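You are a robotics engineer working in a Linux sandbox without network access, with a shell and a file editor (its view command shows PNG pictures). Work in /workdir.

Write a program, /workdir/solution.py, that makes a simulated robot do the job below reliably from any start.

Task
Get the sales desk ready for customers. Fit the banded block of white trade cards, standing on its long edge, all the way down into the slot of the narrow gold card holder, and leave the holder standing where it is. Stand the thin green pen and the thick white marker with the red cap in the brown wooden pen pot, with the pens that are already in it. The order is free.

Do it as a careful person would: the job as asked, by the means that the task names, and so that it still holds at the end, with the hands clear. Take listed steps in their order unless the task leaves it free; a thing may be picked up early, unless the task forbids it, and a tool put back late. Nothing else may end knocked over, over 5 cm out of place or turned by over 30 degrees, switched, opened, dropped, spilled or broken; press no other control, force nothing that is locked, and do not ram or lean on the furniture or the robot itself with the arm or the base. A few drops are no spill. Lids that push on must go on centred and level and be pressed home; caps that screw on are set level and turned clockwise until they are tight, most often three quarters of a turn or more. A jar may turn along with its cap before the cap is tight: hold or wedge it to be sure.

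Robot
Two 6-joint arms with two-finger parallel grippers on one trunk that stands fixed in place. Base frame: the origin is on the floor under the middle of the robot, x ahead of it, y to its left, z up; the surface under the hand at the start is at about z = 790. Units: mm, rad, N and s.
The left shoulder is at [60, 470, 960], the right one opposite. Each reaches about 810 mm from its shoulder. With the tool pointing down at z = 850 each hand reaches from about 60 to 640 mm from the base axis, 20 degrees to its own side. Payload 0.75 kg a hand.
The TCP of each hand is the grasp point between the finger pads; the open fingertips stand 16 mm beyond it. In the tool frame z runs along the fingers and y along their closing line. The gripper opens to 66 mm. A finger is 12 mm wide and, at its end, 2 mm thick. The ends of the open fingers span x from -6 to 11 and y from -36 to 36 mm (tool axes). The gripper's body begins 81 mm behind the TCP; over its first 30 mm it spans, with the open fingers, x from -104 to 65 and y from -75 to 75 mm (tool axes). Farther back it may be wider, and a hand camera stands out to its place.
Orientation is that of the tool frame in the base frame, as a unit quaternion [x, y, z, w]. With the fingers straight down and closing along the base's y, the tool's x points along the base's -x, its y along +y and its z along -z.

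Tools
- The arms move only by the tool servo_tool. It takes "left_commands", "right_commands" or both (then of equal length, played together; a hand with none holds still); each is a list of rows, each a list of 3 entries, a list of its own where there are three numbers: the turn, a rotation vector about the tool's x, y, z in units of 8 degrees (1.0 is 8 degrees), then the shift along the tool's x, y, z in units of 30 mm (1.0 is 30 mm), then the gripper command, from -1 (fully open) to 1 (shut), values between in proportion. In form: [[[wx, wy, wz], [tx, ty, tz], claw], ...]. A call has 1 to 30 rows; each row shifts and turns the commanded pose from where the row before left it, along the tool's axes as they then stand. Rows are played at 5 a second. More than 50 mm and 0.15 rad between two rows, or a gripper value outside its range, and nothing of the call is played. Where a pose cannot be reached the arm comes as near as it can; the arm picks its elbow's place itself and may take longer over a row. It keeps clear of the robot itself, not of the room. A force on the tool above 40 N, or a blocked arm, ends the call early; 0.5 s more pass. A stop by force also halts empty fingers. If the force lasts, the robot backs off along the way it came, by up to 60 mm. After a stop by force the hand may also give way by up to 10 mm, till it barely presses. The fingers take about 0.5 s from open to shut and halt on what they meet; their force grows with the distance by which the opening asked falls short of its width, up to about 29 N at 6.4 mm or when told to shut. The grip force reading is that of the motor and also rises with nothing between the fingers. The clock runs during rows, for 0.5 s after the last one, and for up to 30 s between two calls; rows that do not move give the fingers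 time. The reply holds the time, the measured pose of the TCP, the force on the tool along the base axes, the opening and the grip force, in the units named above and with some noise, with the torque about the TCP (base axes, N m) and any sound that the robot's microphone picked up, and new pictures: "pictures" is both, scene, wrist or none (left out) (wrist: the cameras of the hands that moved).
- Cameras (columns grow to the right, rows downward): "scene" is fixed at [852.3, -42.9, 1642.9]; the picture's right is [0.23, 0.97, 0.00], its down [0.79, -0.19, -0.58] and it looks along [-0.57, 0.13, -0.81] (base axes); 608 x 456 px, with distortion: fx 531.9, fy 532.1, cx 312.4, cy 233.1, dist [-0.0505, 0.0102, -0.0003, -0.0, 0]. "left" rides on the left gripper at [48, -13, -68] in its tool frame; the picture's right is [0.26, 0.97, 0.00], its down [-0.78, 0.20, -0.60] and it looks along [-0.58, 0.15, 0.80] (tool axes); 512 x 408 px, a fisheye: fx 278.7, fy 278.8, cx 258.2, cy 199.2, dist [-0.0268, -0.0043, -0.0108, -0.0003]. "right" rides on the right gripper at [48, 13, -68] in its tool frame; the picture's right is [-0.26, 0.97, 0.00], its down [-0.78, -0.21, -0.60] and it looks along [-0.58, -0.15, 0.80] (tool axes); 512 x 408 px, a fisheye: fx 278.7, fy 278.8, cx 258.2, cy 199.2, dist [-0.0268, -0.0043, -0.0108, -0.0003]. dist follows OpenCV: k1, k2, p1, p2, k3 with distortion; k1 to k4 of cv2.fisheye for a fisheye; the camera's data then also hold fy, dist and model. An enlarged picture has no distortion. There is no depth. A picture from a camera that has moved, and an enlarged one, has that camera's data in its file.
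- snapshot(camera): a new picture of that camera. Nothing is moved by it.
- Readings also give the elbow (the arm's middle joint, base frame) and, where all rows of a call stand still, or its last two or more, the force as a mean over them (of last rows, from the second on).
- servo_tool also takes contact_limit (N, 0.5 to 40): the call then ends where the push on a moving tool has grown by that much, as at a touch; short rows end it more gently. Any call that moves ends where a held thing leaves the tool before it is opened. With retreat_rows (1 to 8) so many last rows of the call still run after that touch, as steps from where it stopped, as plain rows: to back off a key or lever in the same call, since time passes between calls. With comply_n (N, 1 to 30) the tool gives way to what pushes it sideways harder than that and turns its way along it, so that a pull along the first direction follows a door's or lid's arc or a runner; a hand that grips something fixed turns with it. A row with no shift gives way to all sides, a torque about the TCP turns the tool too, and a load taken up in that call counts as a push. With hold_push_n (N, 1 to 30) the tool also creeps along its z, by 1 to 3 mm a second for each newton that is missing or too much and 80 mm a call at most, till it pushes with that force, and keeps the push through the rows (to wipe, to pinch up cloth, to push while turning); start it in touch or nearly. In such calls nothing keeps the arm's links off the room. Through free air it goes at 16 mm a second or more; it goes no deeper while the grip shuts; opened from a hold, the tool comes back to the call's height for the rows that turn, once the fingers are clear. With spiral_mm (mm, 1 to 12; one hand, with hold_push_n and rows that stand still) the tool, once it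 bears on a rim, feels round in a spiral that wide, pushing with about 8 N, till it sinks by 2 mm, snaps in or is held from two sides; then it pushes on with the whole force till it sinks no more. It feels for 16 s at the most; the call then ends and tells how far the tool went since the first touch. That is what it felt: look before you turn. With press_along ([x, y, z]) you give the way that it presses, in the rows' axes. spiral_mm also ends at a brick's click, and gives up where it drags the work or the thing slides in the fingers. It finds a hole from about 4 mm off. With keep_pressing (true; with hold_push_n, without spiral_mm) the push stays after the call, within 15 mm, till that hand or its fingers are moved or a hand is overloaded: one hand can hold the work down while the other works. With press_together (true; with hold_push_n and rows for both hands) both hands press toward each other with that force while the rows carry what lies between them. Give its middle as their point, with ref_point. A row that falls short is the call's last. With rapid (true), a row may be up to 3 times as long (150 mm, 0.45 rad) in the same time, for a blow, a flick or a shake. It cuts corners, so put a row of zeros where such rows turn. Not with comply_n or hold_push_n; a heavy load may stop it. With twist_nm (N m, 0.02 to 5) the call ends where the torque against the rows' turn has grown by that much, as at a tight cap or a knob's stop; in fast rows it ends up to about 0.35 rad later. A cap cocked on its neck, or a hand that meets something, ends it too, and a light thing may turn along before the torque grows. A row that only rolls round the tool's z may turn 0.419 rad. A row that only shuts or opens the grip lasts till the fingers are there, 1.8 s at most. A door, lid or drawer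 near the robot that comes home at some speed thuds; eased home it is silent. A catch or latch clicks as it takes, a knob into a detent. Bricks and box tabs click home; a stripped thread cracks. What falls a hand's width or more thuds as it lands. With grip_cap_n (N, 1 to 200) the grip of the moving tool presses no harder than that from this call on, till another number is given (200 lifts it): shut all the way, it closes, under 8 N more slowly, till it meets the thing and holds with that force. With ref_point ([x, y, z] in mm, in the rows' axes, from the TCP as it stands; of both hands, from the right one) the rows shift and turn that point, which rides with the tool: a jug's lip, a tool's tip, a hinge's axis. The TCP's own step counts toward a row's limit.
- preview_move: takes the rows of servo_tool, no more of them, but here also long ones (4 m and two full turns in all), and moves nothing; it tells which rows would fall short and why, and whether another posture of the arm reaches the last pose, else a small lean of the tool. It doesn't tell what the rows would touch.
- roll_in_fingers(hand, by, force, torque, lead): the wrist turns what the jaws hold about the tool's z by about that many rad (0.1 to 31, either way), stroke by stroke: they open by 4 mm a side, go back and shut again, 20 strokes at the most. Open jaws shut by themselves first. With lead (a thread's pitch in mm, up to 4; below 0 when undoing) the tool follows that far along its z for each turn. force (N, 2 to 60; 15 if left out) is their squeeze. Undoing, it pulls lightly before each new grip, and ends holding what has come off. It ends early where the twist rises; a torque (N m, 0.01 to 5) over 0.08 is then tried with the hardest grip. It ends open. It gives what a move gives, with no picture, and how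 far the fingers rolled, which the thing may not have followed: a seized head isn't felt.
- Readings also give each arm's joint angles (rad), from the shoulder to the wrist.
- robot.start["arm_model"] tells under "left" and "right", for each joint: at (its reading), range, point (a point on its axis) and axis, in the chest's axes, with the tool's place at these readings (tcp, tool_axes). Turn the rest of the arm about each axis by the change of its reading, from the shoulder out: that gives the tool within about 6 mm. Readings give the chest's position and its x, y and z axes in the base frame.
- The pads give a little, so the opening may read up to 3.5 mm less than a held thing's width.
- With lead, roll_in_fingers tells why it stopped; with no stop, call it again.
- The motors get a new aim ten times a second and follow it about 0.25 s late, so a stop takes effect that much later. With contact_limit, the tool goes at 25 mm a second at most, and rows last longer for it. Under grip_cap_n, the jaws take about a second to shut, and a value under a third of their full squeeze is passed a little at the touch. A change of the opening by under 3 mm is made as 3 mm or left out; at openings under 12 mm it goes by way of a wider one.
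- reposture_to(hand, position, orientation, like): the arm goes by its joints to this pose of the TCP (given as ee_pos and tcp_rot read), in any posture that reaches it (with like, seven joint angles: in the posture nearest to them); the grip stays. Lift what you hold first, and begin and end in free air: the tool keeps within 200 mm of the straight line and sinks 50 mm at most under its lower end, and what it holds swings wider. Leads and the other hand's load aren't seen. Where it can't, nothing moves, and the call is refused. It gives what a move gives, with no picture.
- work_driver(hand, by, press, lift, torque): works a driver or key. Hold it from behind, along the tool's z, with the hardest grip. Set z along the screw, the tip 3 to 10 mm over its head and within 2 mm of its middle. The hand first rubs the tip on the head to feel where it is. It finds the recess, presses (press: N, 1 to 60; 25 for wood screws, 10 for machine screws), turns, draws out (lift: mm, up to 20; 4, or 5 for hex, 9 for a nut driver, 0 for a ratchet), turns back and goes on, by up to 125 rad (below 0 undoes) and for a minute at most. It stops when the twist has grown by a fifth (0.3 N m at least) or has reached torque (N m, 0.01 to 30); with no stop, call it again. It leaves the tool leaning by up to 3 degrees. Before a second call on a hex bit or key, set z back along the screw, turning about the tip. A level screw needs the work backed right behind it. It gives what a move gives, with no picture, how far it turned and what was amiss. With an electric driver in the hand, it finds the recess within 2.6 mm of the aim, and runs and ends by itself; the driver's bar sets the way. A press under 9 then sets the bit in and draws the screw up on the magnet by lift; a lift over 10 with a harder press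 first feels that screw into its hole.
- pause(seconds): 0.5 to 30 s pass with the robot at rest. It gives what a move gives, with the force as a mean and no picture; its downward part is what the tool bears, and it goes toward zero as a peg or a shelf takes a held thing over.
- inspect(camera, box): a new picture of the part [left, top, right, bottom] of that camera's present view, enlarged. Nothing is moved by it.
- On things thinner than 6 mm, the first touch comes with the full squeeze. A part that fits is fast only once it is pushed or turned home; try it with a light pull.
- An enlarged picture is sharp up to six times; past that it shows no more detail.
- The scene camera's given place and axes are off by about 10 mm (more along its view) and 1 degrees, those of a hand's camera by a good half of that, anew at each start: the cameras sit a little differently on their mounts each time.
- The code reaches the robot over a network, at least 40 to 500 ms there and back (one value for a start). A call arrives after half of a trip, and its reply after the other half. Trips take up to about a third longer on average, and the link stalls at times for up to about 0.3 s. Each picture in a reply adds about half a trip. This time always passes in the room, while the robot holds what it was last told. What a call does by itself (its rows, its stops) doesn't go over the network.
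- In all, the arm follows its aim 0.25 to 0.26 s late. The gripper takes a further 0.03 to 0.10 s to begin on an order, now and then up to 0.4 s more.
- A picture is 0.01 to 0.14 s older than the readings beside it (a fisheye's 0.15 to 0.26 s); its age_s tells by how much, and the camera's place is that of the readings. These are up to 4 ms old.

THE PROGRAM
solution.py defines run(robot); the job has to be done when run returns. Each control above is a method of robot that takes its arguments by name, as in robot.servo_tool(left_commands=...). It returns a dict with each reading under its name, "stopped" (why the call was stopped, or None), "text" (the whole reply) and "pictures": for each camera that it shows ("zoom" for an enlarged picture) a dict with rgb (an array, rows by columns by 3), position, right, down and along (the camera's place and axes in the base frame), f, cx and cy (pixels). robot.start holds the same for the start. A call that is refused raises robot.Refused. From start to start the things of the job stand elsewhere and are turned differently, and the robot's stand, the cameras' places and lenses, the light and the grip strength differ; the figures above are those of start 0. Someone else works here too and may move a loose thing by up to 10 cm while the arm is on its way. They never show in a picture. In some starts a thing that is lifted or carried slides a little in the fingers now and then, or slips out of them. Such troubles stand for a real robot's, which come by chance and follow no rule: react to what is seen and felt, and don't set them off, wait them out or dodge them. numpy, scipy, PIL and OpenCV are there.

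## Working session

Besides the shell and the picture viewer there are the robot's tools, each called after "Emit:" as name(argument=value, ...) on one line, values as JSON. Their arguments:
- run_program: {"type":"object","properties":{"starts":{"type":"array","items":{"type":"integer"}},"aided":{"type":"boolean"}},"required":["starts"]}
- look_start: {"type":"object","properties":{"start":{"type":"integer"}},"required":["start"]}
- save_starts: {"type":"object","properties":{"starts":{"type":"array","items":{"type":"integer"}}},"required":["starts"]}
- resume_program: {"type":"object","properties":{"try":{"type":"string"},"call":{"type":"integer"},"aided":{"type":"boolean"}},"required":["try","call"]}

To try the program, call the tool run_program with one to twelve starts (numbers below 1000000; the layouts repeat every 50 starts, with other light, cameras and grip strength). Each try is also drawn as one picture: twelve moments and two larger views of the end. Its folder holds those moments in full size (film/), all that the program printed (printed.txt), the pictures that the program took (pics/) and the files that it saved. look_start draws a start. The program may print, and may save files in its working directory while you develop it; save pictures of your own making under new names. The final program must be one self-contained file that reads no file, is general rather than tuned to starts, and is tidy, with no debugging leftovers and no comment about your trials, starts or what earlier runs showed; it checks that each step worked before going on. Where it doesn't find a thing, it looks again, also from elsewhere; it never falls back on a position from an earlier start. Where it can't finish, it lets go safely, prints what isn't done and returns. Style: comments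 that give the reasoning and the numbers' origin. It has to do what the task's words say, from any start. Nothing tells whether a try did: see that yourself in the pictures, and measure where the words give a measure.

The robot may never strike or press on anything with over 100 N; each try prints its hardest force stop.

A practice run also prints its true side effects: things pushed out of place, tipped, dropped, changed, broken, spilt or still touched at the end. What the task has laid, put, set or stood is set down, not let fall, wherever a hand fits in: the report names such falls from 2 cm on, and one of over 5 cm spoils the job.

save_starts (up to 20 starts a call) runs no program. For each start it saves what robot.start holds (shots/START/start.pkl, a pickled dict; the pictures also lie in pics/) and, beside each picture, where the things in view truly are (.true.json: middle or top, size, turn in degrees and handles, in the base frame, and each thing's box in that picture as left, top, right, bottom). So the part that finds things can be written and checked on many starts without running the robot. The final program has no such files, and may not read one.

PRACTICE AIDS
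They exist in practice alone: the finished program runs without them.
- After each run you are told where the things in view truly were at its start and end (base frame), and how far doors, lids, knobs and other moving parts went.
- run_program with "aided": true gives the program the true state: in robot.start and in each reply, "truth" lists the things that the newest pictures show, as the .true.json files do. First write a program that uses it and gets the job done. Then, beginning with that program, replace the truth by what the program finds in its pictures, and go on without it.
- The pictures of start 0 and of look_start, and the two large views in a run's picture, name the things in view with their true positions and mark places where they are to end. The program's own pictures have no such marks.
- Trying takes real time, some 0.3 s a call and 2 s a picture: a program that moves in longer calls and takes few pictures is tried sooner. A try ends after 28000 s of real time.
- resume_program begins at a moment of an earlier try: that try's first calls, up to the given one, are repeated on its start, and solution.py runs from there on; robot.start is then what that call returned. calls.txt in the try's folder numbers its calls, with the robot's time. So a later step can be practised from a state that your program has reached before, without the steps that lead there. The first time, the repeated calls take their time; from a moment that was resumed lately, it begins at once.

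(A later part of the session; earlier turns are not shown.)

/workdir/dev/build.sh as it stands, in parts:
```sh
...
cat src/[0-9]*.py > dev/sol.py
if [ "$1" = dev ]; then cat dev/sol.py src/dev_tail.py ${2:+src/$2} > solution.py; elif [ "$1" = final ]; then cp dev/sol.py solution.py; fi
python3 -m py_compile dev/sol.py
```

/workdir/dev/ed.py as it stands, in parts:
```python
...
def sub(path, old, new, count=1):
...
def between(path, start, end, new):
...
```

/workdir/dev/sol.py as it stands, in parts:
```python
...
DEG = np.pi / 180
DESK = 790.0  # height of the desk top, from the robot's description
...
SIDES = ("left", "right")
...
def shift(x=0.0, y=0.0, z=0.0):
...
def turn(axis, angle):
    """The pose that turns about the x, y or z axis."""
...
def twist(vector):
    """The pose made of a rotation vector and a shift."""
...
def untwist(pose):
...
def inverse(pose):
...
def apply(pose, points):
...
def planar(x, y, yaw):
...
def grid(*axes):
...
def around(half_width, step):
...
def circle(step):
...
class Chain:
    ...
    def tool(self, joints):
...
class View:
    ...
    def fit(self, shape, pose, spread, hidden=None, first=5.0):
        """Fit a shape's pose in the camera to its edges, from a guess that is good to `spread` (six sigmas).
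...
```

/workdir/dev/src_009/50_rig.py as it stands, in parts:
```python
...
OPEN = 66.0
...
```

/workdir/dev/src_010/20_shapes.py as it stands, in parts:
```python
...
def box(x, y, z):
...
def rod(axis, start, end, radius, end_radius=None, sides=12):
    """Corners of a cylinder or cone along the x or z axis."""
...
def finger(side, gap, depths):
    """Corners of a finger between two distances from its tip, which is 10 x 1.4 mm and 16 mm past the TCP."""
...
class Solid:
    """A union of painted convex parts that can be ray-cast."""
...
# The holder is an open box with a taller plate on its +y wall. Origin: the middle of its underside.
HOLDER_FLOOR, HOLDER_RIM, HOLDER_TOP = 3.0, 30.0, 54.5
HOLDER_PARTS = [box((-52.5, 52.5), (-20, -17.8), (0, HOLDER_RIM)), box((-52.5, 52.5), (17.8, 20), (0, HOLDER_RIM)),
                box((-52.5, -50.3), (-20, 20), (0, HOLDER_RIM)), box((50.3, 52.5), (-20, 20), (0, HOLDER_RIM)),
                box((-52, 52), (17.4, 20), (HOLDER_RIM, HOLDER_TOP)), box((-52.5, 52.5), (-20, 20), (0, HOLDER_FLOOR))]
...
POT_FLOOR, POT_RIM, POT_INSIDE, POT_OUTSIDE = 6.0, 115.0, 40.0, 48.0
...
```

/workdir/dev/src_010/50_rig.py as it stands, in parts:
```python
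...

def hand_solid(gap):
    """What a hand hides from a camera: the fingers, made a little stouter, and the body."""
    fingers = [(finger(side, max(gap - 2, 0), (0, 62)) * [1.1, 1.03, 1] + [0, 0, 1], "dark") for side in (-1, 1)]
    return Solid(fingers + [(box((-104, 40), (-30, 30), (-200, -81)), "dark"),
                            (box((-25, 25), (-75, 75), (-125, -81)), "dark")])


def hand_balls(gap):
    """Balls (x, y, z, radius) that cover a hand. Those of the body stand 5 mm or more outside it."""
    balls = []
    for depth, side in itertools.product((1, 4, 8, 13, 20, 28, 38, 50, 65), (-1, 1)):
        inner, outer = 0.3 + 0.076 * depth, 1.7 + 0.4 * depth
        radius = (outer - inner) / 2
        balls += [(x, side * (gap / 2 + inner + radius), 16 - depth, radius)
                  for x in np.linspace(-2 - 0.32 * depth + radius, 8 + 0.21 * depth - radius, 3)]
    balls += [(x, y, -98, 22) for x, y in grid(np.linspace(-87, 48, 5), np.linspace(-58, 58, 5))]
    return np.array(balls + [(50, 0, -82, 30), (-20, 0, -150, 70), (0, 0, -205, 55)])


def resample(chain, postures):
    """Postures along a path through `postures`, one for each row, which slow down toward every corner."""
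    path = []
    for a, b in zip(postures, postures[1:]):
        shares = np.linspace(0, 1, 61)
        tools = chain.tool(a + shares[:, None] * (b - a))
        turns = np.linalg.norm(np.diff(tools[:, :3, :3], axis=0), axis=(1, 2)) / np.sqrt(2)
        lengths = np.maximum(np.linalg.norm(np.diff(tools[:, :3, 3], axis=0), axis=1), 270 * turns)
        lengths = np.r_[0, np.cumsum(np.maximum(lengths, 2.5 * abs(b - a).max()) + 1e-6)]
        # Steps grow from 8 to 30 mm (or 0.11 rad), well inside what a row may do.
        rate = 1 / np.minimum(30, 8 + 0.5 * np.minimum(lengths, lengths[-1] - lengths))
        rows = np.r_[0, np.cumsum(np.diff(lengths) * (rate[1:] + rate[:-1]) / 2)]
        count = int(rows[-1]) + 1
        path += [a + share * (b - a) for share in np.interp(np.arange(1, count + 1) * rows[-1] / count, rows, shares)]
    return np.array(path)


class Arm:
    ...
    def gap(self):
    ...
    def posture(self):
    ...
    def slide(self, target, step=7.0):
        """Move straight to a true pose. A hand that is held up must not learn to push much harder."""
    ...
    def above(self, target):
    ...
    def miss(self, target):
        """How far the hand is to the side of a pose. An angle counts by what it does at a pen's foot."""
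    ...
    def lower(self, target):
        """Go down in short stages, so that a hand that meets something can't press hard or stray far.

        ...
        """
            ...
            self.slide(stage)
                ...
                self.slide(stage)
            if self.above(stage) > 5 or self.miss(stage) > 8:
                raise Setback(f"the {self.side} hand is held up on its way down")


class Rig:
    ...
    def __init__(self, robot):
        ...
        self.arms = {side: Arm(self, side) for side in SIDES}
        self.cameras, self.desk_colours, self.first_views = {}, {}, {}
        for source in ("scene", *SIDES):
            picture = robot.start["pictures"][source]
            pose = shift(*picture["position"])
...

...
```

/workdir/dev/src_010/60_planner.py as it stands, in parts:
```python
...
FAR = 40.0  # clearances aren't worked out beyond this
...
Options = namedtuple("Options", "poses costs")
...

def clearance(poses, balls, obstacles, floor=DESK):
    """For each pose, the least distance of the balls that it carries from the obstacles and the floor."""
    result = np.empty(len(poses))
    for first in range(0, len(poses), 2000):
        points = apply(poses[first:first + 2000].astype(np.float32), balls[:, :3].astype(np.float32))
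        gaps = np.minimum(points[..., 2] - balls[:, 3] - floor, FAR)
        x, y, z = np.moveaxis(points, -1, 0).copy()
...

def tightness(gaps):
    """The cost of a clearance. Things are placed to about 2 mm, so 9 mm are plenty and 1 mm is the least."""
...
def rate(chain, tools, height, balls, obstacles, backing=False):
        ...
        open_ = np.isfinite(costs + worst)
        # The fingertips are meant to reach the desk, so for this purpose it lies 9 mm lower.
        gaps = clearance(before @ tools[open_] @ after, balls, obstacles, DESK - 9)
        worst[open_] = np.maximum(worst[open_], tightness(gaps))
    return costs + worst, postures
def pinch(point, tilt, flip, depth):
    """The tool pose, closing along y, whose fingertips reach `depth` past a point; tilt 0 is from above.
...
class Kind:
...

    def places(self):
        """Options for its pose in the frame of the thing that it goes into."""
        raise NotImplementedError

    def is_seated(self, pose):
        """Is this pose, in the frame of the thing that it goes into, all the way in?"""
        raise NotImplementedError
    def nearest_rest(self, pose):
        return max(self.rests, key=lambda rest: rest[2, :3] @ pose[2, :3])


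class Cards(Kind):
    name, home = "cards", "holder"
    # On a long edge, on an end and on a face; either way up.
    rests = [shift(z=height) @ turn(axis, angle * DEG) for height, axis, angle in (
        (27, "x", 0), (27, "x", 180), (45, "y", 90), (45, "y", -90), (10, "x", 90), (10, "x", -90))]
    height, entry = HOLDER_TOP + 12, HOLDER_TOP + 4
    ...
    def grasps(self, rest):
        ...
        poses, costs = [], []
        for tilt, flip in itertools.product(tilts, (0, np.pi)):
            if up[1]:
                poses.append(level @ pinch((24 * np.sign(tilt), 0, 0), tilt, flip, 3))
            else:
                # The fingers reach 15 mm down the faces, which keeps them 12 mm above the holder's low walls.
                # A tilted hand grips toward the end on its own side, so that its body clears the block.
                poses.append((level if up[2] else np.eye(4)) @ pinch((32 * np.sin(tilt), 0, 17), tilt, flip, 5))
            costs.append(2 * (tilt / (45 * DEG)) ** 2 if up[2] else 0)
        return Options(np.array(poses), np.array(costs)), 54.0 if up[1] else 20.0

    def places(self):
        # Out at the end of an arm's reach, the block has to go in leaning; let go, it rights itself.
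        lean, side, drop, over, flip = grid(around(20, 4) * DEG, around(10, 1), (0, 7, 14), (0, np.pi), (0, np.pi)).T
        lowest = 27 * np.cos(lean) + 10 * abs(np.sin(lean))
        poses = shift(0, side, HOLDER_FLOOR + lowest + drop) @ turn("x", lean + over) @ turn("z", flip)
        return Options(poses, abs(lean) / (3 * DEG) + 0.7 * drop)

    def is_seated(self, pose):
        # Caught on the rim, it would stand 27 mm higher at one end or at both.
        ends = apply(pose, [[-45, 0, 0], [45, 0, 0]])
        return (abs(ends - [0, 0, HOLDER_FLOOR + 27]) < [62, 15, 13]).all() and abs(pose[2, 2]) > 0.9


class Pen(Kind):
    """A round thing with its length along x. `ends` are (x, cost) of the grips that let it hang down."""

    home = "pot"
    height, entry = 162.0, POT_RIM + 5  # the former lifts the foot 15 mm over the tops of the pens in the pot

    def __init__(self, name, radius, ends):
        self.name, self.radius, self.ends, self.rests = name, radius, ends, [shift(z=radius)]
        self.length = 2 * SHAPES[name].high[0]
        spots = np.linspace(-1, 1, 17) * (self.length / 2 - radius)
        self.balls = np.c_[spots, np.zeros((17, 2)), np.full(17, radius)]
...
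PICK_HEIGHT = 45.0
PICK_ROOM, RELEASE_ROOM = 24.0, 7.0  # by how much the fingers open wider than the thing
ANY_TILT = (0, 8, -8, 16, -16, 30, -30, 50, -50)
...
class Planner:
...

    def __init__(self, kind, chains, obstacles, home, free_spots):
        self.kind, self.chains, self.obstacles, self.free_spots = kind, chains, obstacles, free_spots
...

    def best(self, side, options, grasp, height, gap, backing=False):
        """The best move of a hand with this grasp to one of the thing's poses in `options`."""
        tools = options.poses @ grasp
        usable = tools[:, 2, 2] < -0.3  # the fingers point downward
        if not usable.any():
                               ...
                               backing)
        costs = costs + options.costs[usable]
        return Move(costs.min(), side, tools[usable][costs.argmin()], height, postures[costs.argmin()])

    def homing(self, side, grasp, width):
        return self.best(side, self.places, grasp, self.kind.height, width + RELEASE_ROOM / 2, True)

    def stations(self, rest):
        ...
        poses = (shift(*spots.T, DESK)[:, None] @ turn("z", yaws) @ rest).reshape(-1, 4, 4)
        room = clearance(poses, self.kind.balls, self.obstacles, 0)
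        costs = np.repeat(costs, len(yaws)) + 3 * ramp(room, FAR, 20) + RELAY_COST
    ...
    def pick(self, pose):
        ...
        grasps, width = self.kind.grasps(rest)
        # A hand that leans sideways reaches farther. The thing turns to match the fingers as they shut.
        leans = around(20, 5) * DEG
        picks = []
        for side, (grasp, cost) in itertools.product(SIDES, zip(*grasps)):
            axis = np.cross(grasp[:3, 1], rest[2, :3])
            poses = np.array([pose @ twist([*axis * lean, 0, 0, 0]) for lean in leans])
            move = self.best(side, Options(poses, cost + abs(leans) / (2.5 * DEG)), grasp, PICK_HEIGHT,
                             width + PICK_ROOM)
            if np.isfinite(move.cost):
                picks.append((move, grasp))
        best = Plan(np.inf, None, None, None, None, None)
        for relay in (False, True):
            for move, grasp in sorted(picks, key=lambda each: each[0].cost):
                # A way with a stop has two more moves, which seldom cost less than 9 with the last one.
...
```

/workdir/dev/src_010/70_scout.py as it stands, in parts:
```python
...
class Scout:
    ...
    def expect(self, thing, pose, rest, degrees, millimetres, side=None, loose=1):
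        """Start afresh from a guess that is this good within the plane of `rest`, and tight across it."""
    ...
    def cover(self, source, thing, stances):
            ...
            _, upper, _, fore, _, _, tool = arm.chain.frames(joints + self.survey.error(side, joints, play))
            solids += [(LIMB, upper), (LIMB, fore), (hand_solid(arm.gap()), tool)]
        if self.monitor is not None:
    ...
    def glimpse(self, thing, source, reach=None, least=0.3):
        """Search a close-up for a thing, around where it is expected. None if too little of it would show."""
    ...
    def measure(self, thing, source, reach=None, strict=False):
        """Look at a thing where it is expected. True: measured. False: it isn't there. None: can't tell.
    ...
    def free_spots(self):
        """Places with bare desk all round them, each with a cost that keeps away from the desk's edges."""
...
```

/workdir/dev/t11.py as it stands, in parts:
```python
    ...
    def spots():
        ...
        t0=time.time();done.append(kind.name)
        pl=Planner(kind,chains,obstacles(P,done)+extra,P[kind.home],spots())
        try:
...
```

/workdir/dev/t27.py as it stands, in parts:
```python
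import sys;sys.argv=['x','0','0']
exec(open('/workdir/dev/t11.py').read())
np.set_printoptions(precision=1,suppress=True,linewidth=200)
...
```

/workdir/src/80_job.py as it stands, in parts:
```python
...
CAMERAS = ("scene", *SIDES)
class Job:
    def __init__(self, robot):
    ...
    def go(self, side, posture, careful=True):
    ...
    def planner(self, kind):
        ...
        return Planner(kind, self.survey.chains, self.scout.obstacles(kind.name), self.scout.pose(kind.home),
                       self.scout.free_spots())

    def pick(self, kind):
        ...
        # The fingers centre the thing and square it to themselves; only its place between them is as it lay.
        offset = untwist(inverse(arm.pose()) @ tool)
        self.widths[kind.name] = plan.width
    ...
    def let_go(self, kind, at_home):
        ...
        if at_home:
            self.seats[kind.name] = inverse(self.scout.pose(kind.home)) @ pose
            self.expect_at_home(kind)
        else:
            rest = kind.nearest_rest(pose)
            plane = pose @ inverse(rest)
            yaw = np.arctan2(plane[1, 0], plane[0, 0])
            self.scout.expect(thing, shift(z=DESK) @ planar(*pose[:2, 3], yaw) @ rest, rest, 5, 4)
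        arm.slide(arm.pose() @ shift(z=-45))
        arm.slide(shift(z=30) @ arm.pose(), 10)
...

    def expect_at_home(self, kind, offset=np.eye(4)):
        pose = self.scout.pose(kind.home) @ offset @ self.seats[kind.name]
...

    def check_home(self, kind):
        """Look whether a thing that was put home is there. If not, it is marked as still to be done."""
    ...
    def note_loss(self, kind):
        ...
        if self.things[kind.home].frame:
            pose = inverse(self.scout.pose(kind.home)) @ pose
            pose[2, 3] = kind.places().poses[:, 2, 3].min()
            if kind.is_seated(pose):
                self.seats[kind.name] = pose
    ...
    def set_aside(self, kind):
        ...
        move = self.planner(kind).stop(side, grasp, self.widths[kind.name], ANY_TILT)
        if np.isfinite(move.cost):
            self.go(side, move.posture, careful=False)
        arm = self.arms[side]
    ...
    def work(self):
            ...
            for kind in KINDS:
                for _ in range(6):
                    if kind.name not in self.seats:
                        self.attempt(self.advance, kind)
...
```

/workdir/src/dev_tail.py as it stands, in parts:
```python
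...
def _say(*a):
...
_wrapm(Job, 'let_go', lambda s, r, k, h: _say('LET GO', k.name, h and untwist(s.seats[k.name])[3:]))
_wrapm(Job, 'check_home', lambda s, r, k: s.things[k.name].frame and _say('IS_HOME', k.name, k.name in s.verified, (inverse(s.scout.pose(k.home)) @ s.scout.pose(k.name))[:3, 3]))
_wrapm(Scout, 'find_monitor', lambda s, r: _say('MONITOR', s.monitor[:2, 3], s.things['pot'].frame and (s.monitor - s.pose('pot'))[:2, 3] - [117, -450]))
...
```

View /workdir/dev/m.png

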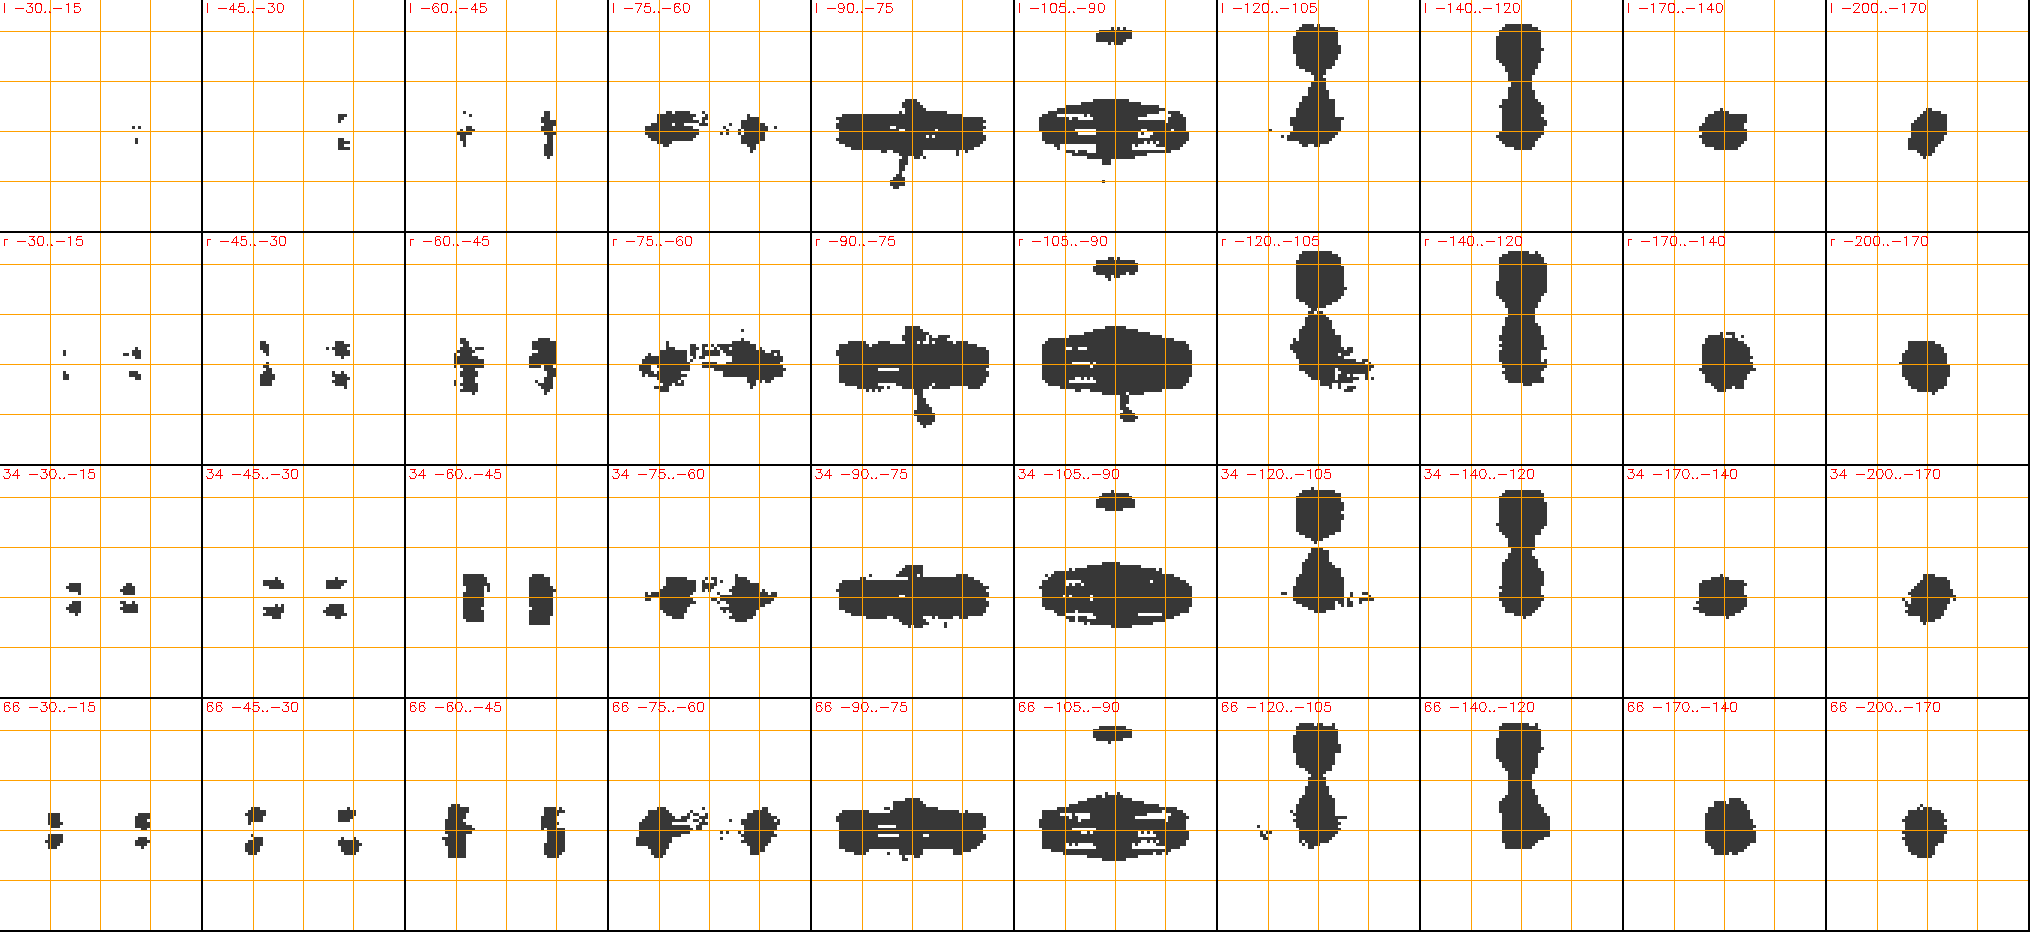

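```bash
cd /workdir; export OMP_NUM_THREADS=1; cat > /tmp/e5.py <<'EOF'
import sys;sys.path.insert(0,'/workdir/dev')
from ed import *
between('src/50_rig.py','def hand_solid(gap):','def resample(','''@cache
def hand_solid(gap):
    """What a hand hides from a camera: the fingers, made a little stouter, their rail, a block and the wrist."""
    parts = [finger(side, max(gap - 2, 0), (0, 75)) * [1.1, 1.03, 1] + [0, 0, 1] for side in (-1, 1)]
    parts += [box((-28, 28), (-78, 78), (-108, -70)), box((-108, 0), (-27, 27), (-143, -98)), rod("z", -200, -98, 33)]
    return Solid([(part, "dark") for part in parts])


def hand_balls(gap):
    """Balls (x, y, z, radius) that cover a hand, as its outlines show it from many sides. It is a cross."""
    fingers = []
    for depth, side in itertools.product((1, 4, 8, 13, 20, 28, 38, 50, 65), (-1, 1)):
        inner, outer = 0.3 + 0.076 * depth, 1.7 + 0.4 * depth
        radius = (outer - inner) / 2
        fingers += [(x, side * (gap / 2 + inner + radius), 16 - depth, radius)
                    for x in np.linspace(-2 - 0.32 * depth + radius, 8 + 0.21 * depth - radius, 3)]
    rail = [*grid((-13, 13), np.linspace(-66, 66, 8), (-79, -96), [16]), *grid((-16, 16), (-25, 0, 25), [-93], [23])]
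    block = [*grid((-92, -68), (-11, 11), (-112, -128), [19]), (-38, 0, -125, 26)]
    camera_and_wrist = [(50, 0, -82, 30), (0, 0, -125, 40), (0, 0, -160, 42), (0, 0, -205, 52)]
    return np.array(fingers + rail + block + camera_and_wrist)


''')
sub('src/70_scout.py','hand_solid(arm.gap())','hand_solid(round(arm.gap()))')
sub('src/50_rig.py','''            if self.above(stage) > 5 or self.miss(stage) > 8:
''','''            if self.above(stage) > 5 or self.miss(stage) > 8:
                self.rig.snags.append(target)
''')
sub('src/50_rig.py','''        self.cameras, self.desk_colours, self.first_views = {}, {}, {}
''','''        self.cameras, self.desk_colours, self.first_views = {}, {}, {}
        self.snags = []  # the poses that a hand has failed to get down to
''')
# planner
sub('src/60_planner.py','''def clearance(poses, balls, obstacles, floor=DESK):
    """For each pose, the least distance of the balls that it carries from the obstacles and the floor."""
''','''def clearance(poses, balls, obstacles, above=lambda z: z - DESK):
    """For each pose, the least distance of the balls that it carries from the obstacles and from the desk."""
''')
sub('src/60_planner.py','np.minimum(points[..., 2] - balls[:, 3] - floor, FAR)','np.minimum(above(points[..., 2] - balls[:, 3]), FAR)')
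sub('src/60_planner.py','''        # The fingertips are meant to reach the desk, so for this purpose it lies 9 mm lower.
        gaps = clearance(before @ tools[open_] @ after, balls, obstacles, DESK - 9)
''','''        # The fingertips are meant to reach the desk: there they count as clear, 2 mm lower as stuck.
        gaps = clearance(before @ tools[open_] @ after, balls, obstacles, lambda z: 9 + 4 * (z - DESK))
''')
sub('src/60_planner.py','room = clearance(poses, self.kind.balls, self.obstacles, 0)','room = clearance(poses, self.kind.balls, self.obstacles, lambda z: z)')
between('src/60_planner.py','''    def places(self):
        """Options for its pose in the frame''','''    def is_seated(self, pose):
        """Is this''','''    def places(self, home, obstacles):
        """Options for the pose in which it is let go in the thing at `home`."""
        raise NotImplementedError

    def settled(self, pose):
        """Where it comes to rest from this pose, both in the frame of the thing that it goes into."""
        raise NotImplementedError

''')
sub('src/60_planner.py','''key=lambda rest: rest[2, :3] @ pose[2, :3])
''','''key=lambda rest: rest[2, :3] @ pose[2, :3])

    def laid(self, pose, height):
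        """The pose in which it ends up on a level surface at that height."""
        rest = self.nearest_rest(pose)
        plane = pose @ inverse(rest)
        return shift(z=height) @ planar(*pose[:2, 3], np.arctan2(plane[1, 0], plane[0, 0])) @ rest
''')
between('src/60_planner.py','''        for tilt, flip in itertools.product(tilts, (0, np.pi)):
            if up[1]:''','''    def is_seated(self, pose):
        # Caught''','''        for tilt, flip in itertools.product(tilts, (0, np.pi)):
            # A tilted hand grips toward the end on its own side, so that its body clears the block.
            if up[1]:
                poses.append(level @ pinch((24 * np.sign(tilt), 0, 0), tilt, flip, 3))
                costs.append(0)
            elif up[0]:
                poses.append(pinch((32 * np.sin(tilt), 0, 17), tilt, flip, 5))
                costs.append(0)
            else:
                # The fingers reach 15 mm down the faces, which keeps them 12 mm above the holder's low walls,
                # or only 10 mm where they have to stay above its plate.
                poses += [level @ pinch((35 * np.sin(tilt), 0, z), tilt, flip, 5) for z in (17, 22)]
                costs += [2 * (tilt / (45 * DEG)) ** 2 + extra for extra in (0, 3)]
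        return Options(np.array(poses), np.array(costs)), 54.0 if up[1] else 20.0

    def places(self, home, obstacles):
        # Out at the end of an arm's reach, the block has to go in leaning; let go, it rights itself.
        lean, way, drop, over, flip = grid(np.arange(0, 25, 3) * DEG, (-1, 1), (0, 7, 13, 18), (0, np.pi), (0, np.pi)).T
        height = HOLDER_FLOOR + drop + 27 * np.cos(lean) + 10 * np.sin(lean)
        # From the block's middle, across the slot: to the bottom edge behind, and to the face at the wall's top.
        edge = 10 * np.cos(lean) + 27 * np.sin(lean)
        face = 10 / np.cos(lean) + (np.where(way > 0, HOLDER_TOP, HOLDER_RIM) - height).clip(0) * np.tan(lean)
        # The edge could catch on its wall, while the face would only brush the other one.
        free = 2 * HOLDER_SLOT - edge - face
        margin = np.maximum(free / 2, np.minimum(free + 1, 4.5))
        poses = shift(0, way * (margin + edge - HOLDER_SLOT), height) @ turn("x", over - way * lean) @ turn("z", flip)
        costs = tightness(margin) + lean / (4 * DEG) + 0.5 * drop
        return Options(home @ poses[np.isfinite(costs)], costs[np.isfinite(costs)])

    def settled(self, pose):
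        return self.laid(pose, HOLDER_FLOOR)

''')
sub('src/20_shapes.py','''HOLDER_FLOOR, HOLDER_RIM, HOLDER_TOP = 3.0, 30.0, 54.5
''','''HOLDER_FLOOR, HOLDER_RIM, HOLDER_TOP = 3.0, 30.0, 54.5
HOLDER_SLOT = 17.6  # half its width
''')
between('src/60_planner.py','''    def places(self):
        # The foot comes''','''    def is_seated(self, pose):
        return np.hypot''','''    def places(self, home, obstacles):
        # The foot comes down 21 mm from the middle: 10 mm or more inside the rim, outside the other pens' feet.
        # Leaning out to within 4 mm of the rim, the thing stays on its side of the pot once it is let go.
        lean = np.arctan2(POT_INSIDE - self.radius - 4 - 21, POT_RIM - POT_FLOOR)
        drop, end, azimuth = grid((4, 13), (-1, 1), circle(5)).T
        poses = (home @ turn("z", azimuth) @ shift(21, 0, POT_FLOOR + drop) @ turn("y", lean)
                 @ shift(z=self.length / 2) @ turn("y", end * np.pi / 2))
        costs = 0.3 * drop
        for z in np.linspace(0, self.height, 7):
            costs += tightness(clearance(shift(z=z) @ poses, self.balls, obstacles, lambda z: z)) * (0.05 if z else 1)
        # The best of every four neighbours is kept. There the hand may face any way.
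        keep = np.arange(0, len(costs), 4) + costs.reshape(-1, 4).argmin(1)
        rolls = turn("x", circle(10))
        return Options((poses[keep, None] @ rolls).reshape(-1, 4, 4), np.repeat(costs[keep], len(rolls)))

    def settled(self, pose):
        return shift(z=POT_FLOOR + self.length / 2 - pose[2, 3]) @ pose

''')
between('src/60_planner.py','''    def __init__(self, kind, chains, obstacles, home, free_spots):''','''    def best(self''','''    def __init__(self, kind, chains, obstacles, home, free_spots, snags):
        self.kind, self.chains, self.obstacles, self.free_spots, self.snags = kind, chains, obstacles, free_spots, snags
        self.known_stations = {}
        poses, costs = kind.places(home, obstacles)
        self.places = Options(poses, costs - np.nan_to_num(costs.min()))

''')
sub('src/60_planner.py','''        costs = costs + options.costs[usable]
''','''        costs = costs + options.costs[usable]
        for snag in self.snags:
            # Within 20 mm or 13 degrees of a pose that has failed, the same is likely to happen again.
            costs += 6 * (np.linalg.norm((tools[usable] - snag) * [60, 60, 60, 1], axis=(1, 2)) < 20)
''')
between('src/60_planner.py','''        # A hand that leans sideways reaches farther.''','''            if np.isfinite(move.cost):
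                picks.append''','''        # A hand that leans sideways reaches farther. The thing turns to match the fingers as they shut.
        leans, opening = around(20, 5) * DEG, min(width + PICK_ROOM, OPEN)
        picks = []
        for side, (grasp, cost) in itertools.product(SIDES, zip(*grasps)):
            axis = np.cross(grasp[:3, 1], rest[2, :3])
            poses = np.array([pose @ twist([*axis * lean, 0, 0, 0]) for lean in leans])
            # Its lower finger has to stay above the desk, while the tips must still pass the thing's middle.
            tips = apply(poses @ grasp, grid((-2, 8), (-opening / 2, opening / 2), [16]))[..., 2] - DESK
            lifts = (0.5 - tips.min(1)).clip(0)
            shallow = (lifts > 1) * (tips.mean(1) + lifts > rest[2, 3] - 1.5)
            costs = np.where(shallow, np.inf, cost + abs(leans) / (2.5 * DEG) + lifts)
            move = self.best(side, Options(shift(z=lifts) @ poses, costs), grasp, PICK_HEIGHT, opening)
''')
sub('src/60_planner.py','PICK_ROOM, RELEASE_ROOM = 24.0, 7.0','PICK_ROOM, RELEASE_ROOM = 20.0, 7.0')
sub('src/60_planner.py','usable = tools[:, 2, 2] < -0.3  # the fingers point downward','usable = (tools[:, 2, 2] < -0.3) & np.isfinite(options.costs)  # the fingers have to point downward')
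# job
sub('src/80_job.py','''                       self.scout.free_spots())''','''                       self.scout.free_spots(), self.rig.snags)''')
sub('src/80_job.py','offset = untwist(inverse(arm.pose()) @ tool)','offset = untwist(inverse(arm.pose()) @ self.scout.pose(kind.name) @ plan.grasp)')
between('src/80_job.py','''            self.seats[kind.name] = inverse(self.scout.pose(kind.home)) @ pose
''','''        arm.slide(arm.pose() @ shift(z=-45))''','''            self.seats[kind.name] = inverse(self.scout.pose(kind.home)) @ pose
            self.expect_at_home(kind)
        else:
            self.scout.expect(thing, kind.laid(pose, DESK), kind.nearest_rest(pose), 5, 4)
''')
between('src/80_job.py','    def expect_at_home(self','    def check_home(self','''    def expect_at_home(self, kind, pose=None):
        pose = self.scout.pose(kind.home) @ (kind.settled(self.seats[kind.name]) if pose is None else pose)
        self.scout.expect(self.things[kind.name], pose, shift(*-pose[:3, 3]) @ pose, 3, 4, loose=10)

    def spot_at_home(self, kind):
        """Does a camera show the thing in its home, or caught on the rim?"""
        thing = self.things[kind.name]
        if kind.home == "pot":
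            # Only an end sticks out, too little for an edge fit.
            self.expect_at_home(kind)
            glimpses = (self.scout.glimpse(thing, source, 21, 0.08) for source in CAMERAS)
            return any(glimpse and glimpse.quality > 0.4 for glimpse in glimpses)
        # The block may have stayed as it was let go, or sit on the rim with both ends or with one.
        seat, rise = kind.settled(self.seats[kind.name]), HOLDER_RIM - HOLDER_FLOOR
        tipped = shift(*seat[:3, 3] + [0, 0, rise / 2]) @ turn("y", np.array([-1, 1]) * rise / 90) @ shift(*-seat[:3, 3])
        for pose in (seat, self.seats[kind.name], shift(z=rise) @ seat, *tipped @ seat):
            self.expect_at_home(kind, pose)
            if any([self.scout.measure(thing, source) for source in CAMERAS]):
                return True
        return False

''')
sub('src/80_job.py','''            pose = inverse(self.scout.pose(kind.home)) @ pose
            pose[2, 3] = kind.places().poses[:, 2, 3].min()
''','''            pose = kind.settled(inverse(self.scout.pose(kind.home)) @ pose)
''')
sub('src/80_job.py','''                for _ in range(6):
                    if kind.name not in self.seats:''','''                for _ in range(8):
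                    if kind.name not in self.seats:''')
sub('src/dev_tail.py',"""lambda s, r, k: s.things[k.name].frame and _say('IS_HOME'""","""lambda s, r, k: k.name in s.seats and _say('IS_HOME'""")
sub('dev/t11.py','P[kind.home],spots())','P[kind.home],spots(),[])')
sub('dev/t11.py',"""    R=m.tool[:3,:3];return f"{m.side[0]} {m.cost:.1f} tilt{np.degrees(np.arccos(-R[2,2])):.0f} hd{np.degrees(np.arctan2(R[1,2],R[0,2])):.0f} xz{R[2,0]:.1f} q{np.degrees(m.posture[3:])}\"""","""    R=m.tool[:3,:3];return f"{m.side[0]} {m.cost:.1f} t{np.degrees(np.arccos(-R[2,2])):.0f} l{np.degrees(np.arcsin(abs(R[2,1]))):.0f} hd{np.degrees(np.arctan2(R[1,2],R[0,2])):.0f}\"""")
EOF
python3 /tmp/e5.py; dev/build.sh; (timeout 550 python3 dev/t11.py 0 15 v > /tmp/a.txt &  timeout 550 python3 dev/t11.py 15 30 v > /tmp/b.txt; wait); cat /tmp/a.txt /tmp/b.txt | awk '($2=="cards" && $3>4) || ($2=="pen" && $3>7) || ($2=="marker" && $3>12) || $1==0 || $3=="no"' | cut -c1-200
```

```text
0 cards 7.9 | l 0.9 t20 l0 hd-46 | HOME l 7.1 t23 l12 hd-30 az-90 r3 z31 1s
0 marker 12.2 | r 0.0 t0 l0 hd-112 | relay r 12.2 t0 l0 hd-90 at [410. -30.] || l 1.8 t45 l0 hd-0 | l 3.4 t45 l3 hd-23 az70 r25 z77 3s
0 pen 10.6 | l 0.0 t0 l0 hd-82 | relay l 10.6 t0 l0 hd120 at [440. 180.] || l 2.6 t30 l0 hd30 | l 1.1 t65 l2 hd-39 az160 r27 z81 4s
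1 cards 13.3 | l 3.5 t50 l0 hd-97 | HOME l 9.9 t52 l15 hd-29 az-90 r4 z32 1s
1 marker 12.2 | r 0.0 t0 l0 hd104 | relay r 12.2 t0 l0 hd-120 at [ 440. -120.] || l 1.8 t45 l0 hd-30 | l 3.3 t45 l3 hd-23 az70 r25 z77 3s
1 pen 10.8 | l 0.2 t0 l0 hd-11 | relay l 10.6 t0 l0 hd-90 at [530. 180.] || l 2.6 t30 l0 hd0 | l 1.0 t65 l2 hd-39 az160 r27 z81 4s
2 cards 9.8 | r 1.8 t40 l0 hd132 | HOME r 8.0 t42 l15 hd6 az-90 r4 z32 1s
2 pen 7.1 | l 5.7 t30 l0 hd21 | HOME l 1.3 t65 l2 hd-39 az160 r27 z81 1s
3 cards 12.5 | r 2.8 t50 l0 hd116 | HOME r 9.7 t52 l18 hd61 az-90 r5 z32 1s
3 marker 12.2 | r 0.0 t0 l0 hd-121 | relay r 12.2 t0 l0 hd60 at [ 440. -120.] || l 1.8 t45 l0 hd-30 | l 3.4 t45 l3 hd-23 az70 r25 z77 3s
4 cards 7.6 | r 0.4 t20 l0 hd63 | HOME r 7.1 t23 l12 hd93 az-90 r3 z31 1s
5 cards 7.3 | r 0.1 t10 l0 hd39 | HOME r 7.2 t13 l9 hd172 az-90 r2 z31 0s
5 marker 13.1 | r 0.0 t0 l0 hd12 | relay r 13.1 t0 l0 hd15 at [ 520. -120.] || l 2.6 t45 l0 hd-75 | l 2.6 t45 l3 hd-23 az70 r25 z77 2s
6 cards 7.8 | l 0.1 t10 l0 hd-94 | HOME l 7.6 t18 l15 hd-30 az-90 r4 z32 1s
6 marker 13.4 | r 0.0 t0 l0 hd144 | relay r 13.4 t0 l0 hd75 at [390. -90.] || l 1.8 t45 l0 hd-15 | l 4.5 t45 l3 hd-17 az-110 r25 z86 4s
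7 cards 6.3 | r 0.0 t0 l0 hd151 | HOME r 6.3 t9 l9 hd-15 az-90 r2 z31 1s
7 marker 13.4 | r 0.0 t0 l0 hd-8 | relay r 13.4 t0 l0 hd-120 at [ 360. -150.] || l 1.9 t45 l0 hd-30 | l 4.5 t45 l3 hd-17 az-110 r25 z86 3s
8 cards 8.1 | r 0.4 t20 l0 hd45 | HOME r 7.7 t23 l12 hd37 az-90 r3 z31 0s
8 marker 12.2 | r 0.0 t0 l0 hd127 | relay r 12.2 t0 l0 hd-120 at [ 440. -120.] || l 1.8 t45 l0 hd-30 | l 3.3 t45 l3 hd-23 az70 r25 z77 3s
9 cards 13.0 | l 5.9 t22 l10 hd-1 | HOME l 7.1 t23 l12 hd8 az-90 r3 z31 1s
9 pen 7.3 | l 5.8 t45 l0 hd-34 | HOME l 1.5 t50 l2 hd-38 az160 r27 z81 1s
10 cards 8.4 | r 0.5 t20 l0 hd-63 | HOME r 7.9 t23 l12 hd-27 az-90 r3 z31 1s
10 marker 12.8 | r 0.0 t0 l0 hd25 | relay r 12.8 t0 l0 hd-105 at [ 410. -120.] || l 2.4 t45 l0 hd-15 | l 3.4 t45 l3 hd-23 az70 r25 z77 3s
10 pen 9.5 | l 8.2 t30 l0 hd-60 | HOME l 1.4 t65 l2 hd-39 az160 r27 z81 2s
11 cards 23.3 | r 3.5 t20 l0 hd108 | HOME r 19.8 t29 l21 hd59 az90 r6 z50 2s
12 cards 7.7 | r 0.2 t10 l0 hd100 | HOME r 7.6 t18 l15 hd51 az-90 r4 z32 1s
12 marker 12.2 | r 0.0 t0 l0 hd21 | relay r 12.2 t0 l0 hd90 at [410. -30.] || l 1.8 t45 l0 hd-0 | l 3.4 t45 l3 hd-23 az70 r25 z77 3s
13 cards 9.3 | r 1.9 t30 l0 hd-28 | HOME r 7.4 t33 l15 hd52 az-90 r4 z32 1s
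13 pen 7.5 | l 6.1 t30 l0 hd-54 | HOME l 1.3 t65 l2 hd-39 az160 r27 z81 1s
14 cards 8.4 | r 0.5 t20 l0 hd-4 | HOME r 7.9 t25 l15 hd52 az-90 r4 z32 0s
14 marker 12.2 | r 0.0 t0 l0 hd122 | relay r 12.2 t0 l0 hd-90 at [410. -30.] || l 1.8 t45 l0 hd-0 | l 3.3 t45 l3 hd-23 az70 r25 z77 4s
15 cards 14.3 | r 0.0 t0 l0 hd-125 | relay r 14.3 t0 l0 hd15 at [410. -30.] || l 0.5 t10 l0 hd-75 | l 6.6 t16 l12 hd-43 az-90 r3 z31 2s
15 marker 12.2 | r 0.0 t0 l0 hd-133 | relay r 12.2 t0 l0 hd60 at [ 440. -120.] || l 1.8 t45 l0 hd-30 | l 3.4 t45 l3 hd-23 az70 r25 z77 3s
16 cards 7.1 | l 0.6 t10 l0 hd-72 | HOME l 6.6 t16 l12 hd145 az-90 r3 z31 1s
16 pen 10.2 | l 0.0 t0 l0 hd149 | relay l 10.2 t0 l0 hd-60 at [359.  30.] || l 2.5 t30 l0 hd30 | l 0.7 t65 l2 hd51 az-110 r27 z81 6s
17 cards 14.7 | r 0.1 t10 l0 hd35 | relay r 14.5 t10 l0 hd-60 at [410. -60.] || l 0.4 t20 l0 hd-60 | l 7.1 t23 l12 hd-18 az-90 r3 z31 1s
17 marker 12.2 | r 0.0 t0 l0 hd101 | relay r 12.2 t0 l0 hd-90 at [410. -30.] || l 1.8 t45 l0 hd-0 | l 3.4 t45 l3 hd-23 az70 r25 z77 4s
18 cards 8.6 | r 1.1 t30 l0 hd79 | HOME r 7.5 t33 l15 hd25 az-90 r4 z32 1s
19 cards 6.8 | r 0.1 t10 l0 hd25 | HOME r 6.6 t16 l12 hd-15 az-90 r3 z31 1s
19 marker 12.6 | r 0.0 t0 l0 hd118 | relay r 12.6 t0 l0 hd-120 at [ 360. -120.] || l 1.9 t45 l0 hd-30 | l 3.7 t45 l3 hd-17 az-110 r25 z86 4s
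20 cards 9.0 | r 0.9 t30 l0 hd39 | HOME r 8.0 t32 l12 hd69 az-90 r3 z31 0s
20 marker 12.4 | r 0.0 t0 l0 hd-142 | relay r 12.4 t0 l0 hd-0 at [470. -90.] || l 2.0 t45 l0 hd-90 | l 3.4 t45 l3 hd-23 az70 r25 z77 3s
21 cards 15.2 | r 0.5 t20 l0 hd-10 | relay r 14.7 t20 l0 hd90 at [460.   0.] || l 0.5 t20 l0 hd-90 | l 7.1 t23 l12 hd27 az-90 r3 z31 1s
22 cards 6.3 | r 0.0 t0 l0 hd10 | HOME r 6.3 t9 l9 hd116 az-90 r2 z31 1s
22 marker 14.5 | r 0.0 t0 l0 hd2 | relay r 14.5 t0 l0 hd-0 at [500. -60.] || l 2.6 t45 l0 hd-90 | l 4.0 t45 l3 hd-23 az70 r25 z77 3s
23 cards 10.6 | r 4.3 t30 l0 hd38 | HOME r 6.3 t31 l9 hd-21 az-90 r2 z31 1s
24 cards 7.6 | r 0.5 t20 l0 hd-100 | HOME r 7.1 t23 l12 hd23 az-90 r3 z31 1s
25 cards 6.3 | r 0.0 t0 l0 hd-13 | HOME r 6.3 t9 l9 hd83 az-90 r2 z31 1s
25 marker 12.5 | r 0.0 t0 l0 hd99 | relay r 12.5 t0 l0 hd-105 at [390. -90.] || l 1.8 t45 l0 hd-15 | l 3.7 t45 l3 hd-17 az-110 r25 z86 4s
26 cards 15.7 | r 1.0 t30 l0 hd0 | relay r 14.6 t30 l0 hd0 at [460.  30.] || l 0.3 t10 l0 hd-0 | l 6.6 t16 l12 hd-38 az-90 r3 z31 1s
27 cards 6.4 | r 0.0 t0 l0 hd121 | HOME r 6.4 t12 l12 hd36 az-90 r3 z31 0s
27 pen 10.5 | l 8.8 t30 l0 hd-54 | HOME l 1.7 t65 l2 hd-6 az155 r27 z81 1s
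28 cards 10.8 | r 1.1 t30 l0 hd-47 | HOME r 9.7 t31 l9 hd-23 az-90 r2 z31 1s
28 pen 10.8 | l 0.1 t0 l0 hd172 | relay l 10.7 t0 l0 hd-60 at [410. 180.] || l 2.5 t30 l0 hd-150 | l 1.2 t65 l2 hd-6 az155 r27 z81 4s
29 cards 8.2 | r 0.5 t20 l0 hd-108 | HOME r 7.7 t25 l15 hd33 az-90 r4 z32 1s
29 pen 15.1 | l 4.3 t5 l5 hd8 | relay l 10.8 t0 l0 hd-75 at [440. 180.] || l 2.6 t30 l0 hd15 | l 1.2 t65 l2 hd-6 az155 r27 z81 3s
```

```bash
cd /workdir && wc -l src/*.py && cat dev/build.sh && ls runs | tail -20
```

```text
   211 src/10_geometry.py
   153 src/20_shapes.py
   241 src/30_vision.py
   102 src/40_survey.py
   233 src/50_rig.py
   361 src/60_planner.py
   267 src/70_scout.py
   414 src/80_job.py
   100 src/dev_tail.py
    28 src/x_carve.py
    29 src/x_ident.py
  2139 total
#!/bin/bash
cd /workdir
cat src/[0-9]*.py > dev/sol.py
if [ "$1" = dev ]; then cat dev/sol.py src/dev_tail.py ${2:+src/$2} > solution.py; elif [ "$1" = final ]; then cp dev/sol.py solution.py; fi
python3 -m py_compile dev/sol.py
008_start3
008_start4
008_start5
008_start6
008_start7
008_start9
009_start11
009_start2
009_start21
009_start26
009_start5
009_start9
010_start1
010_start11
010_start14
010_start20
010_start28
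010_start29
011_start14
011_start20
```

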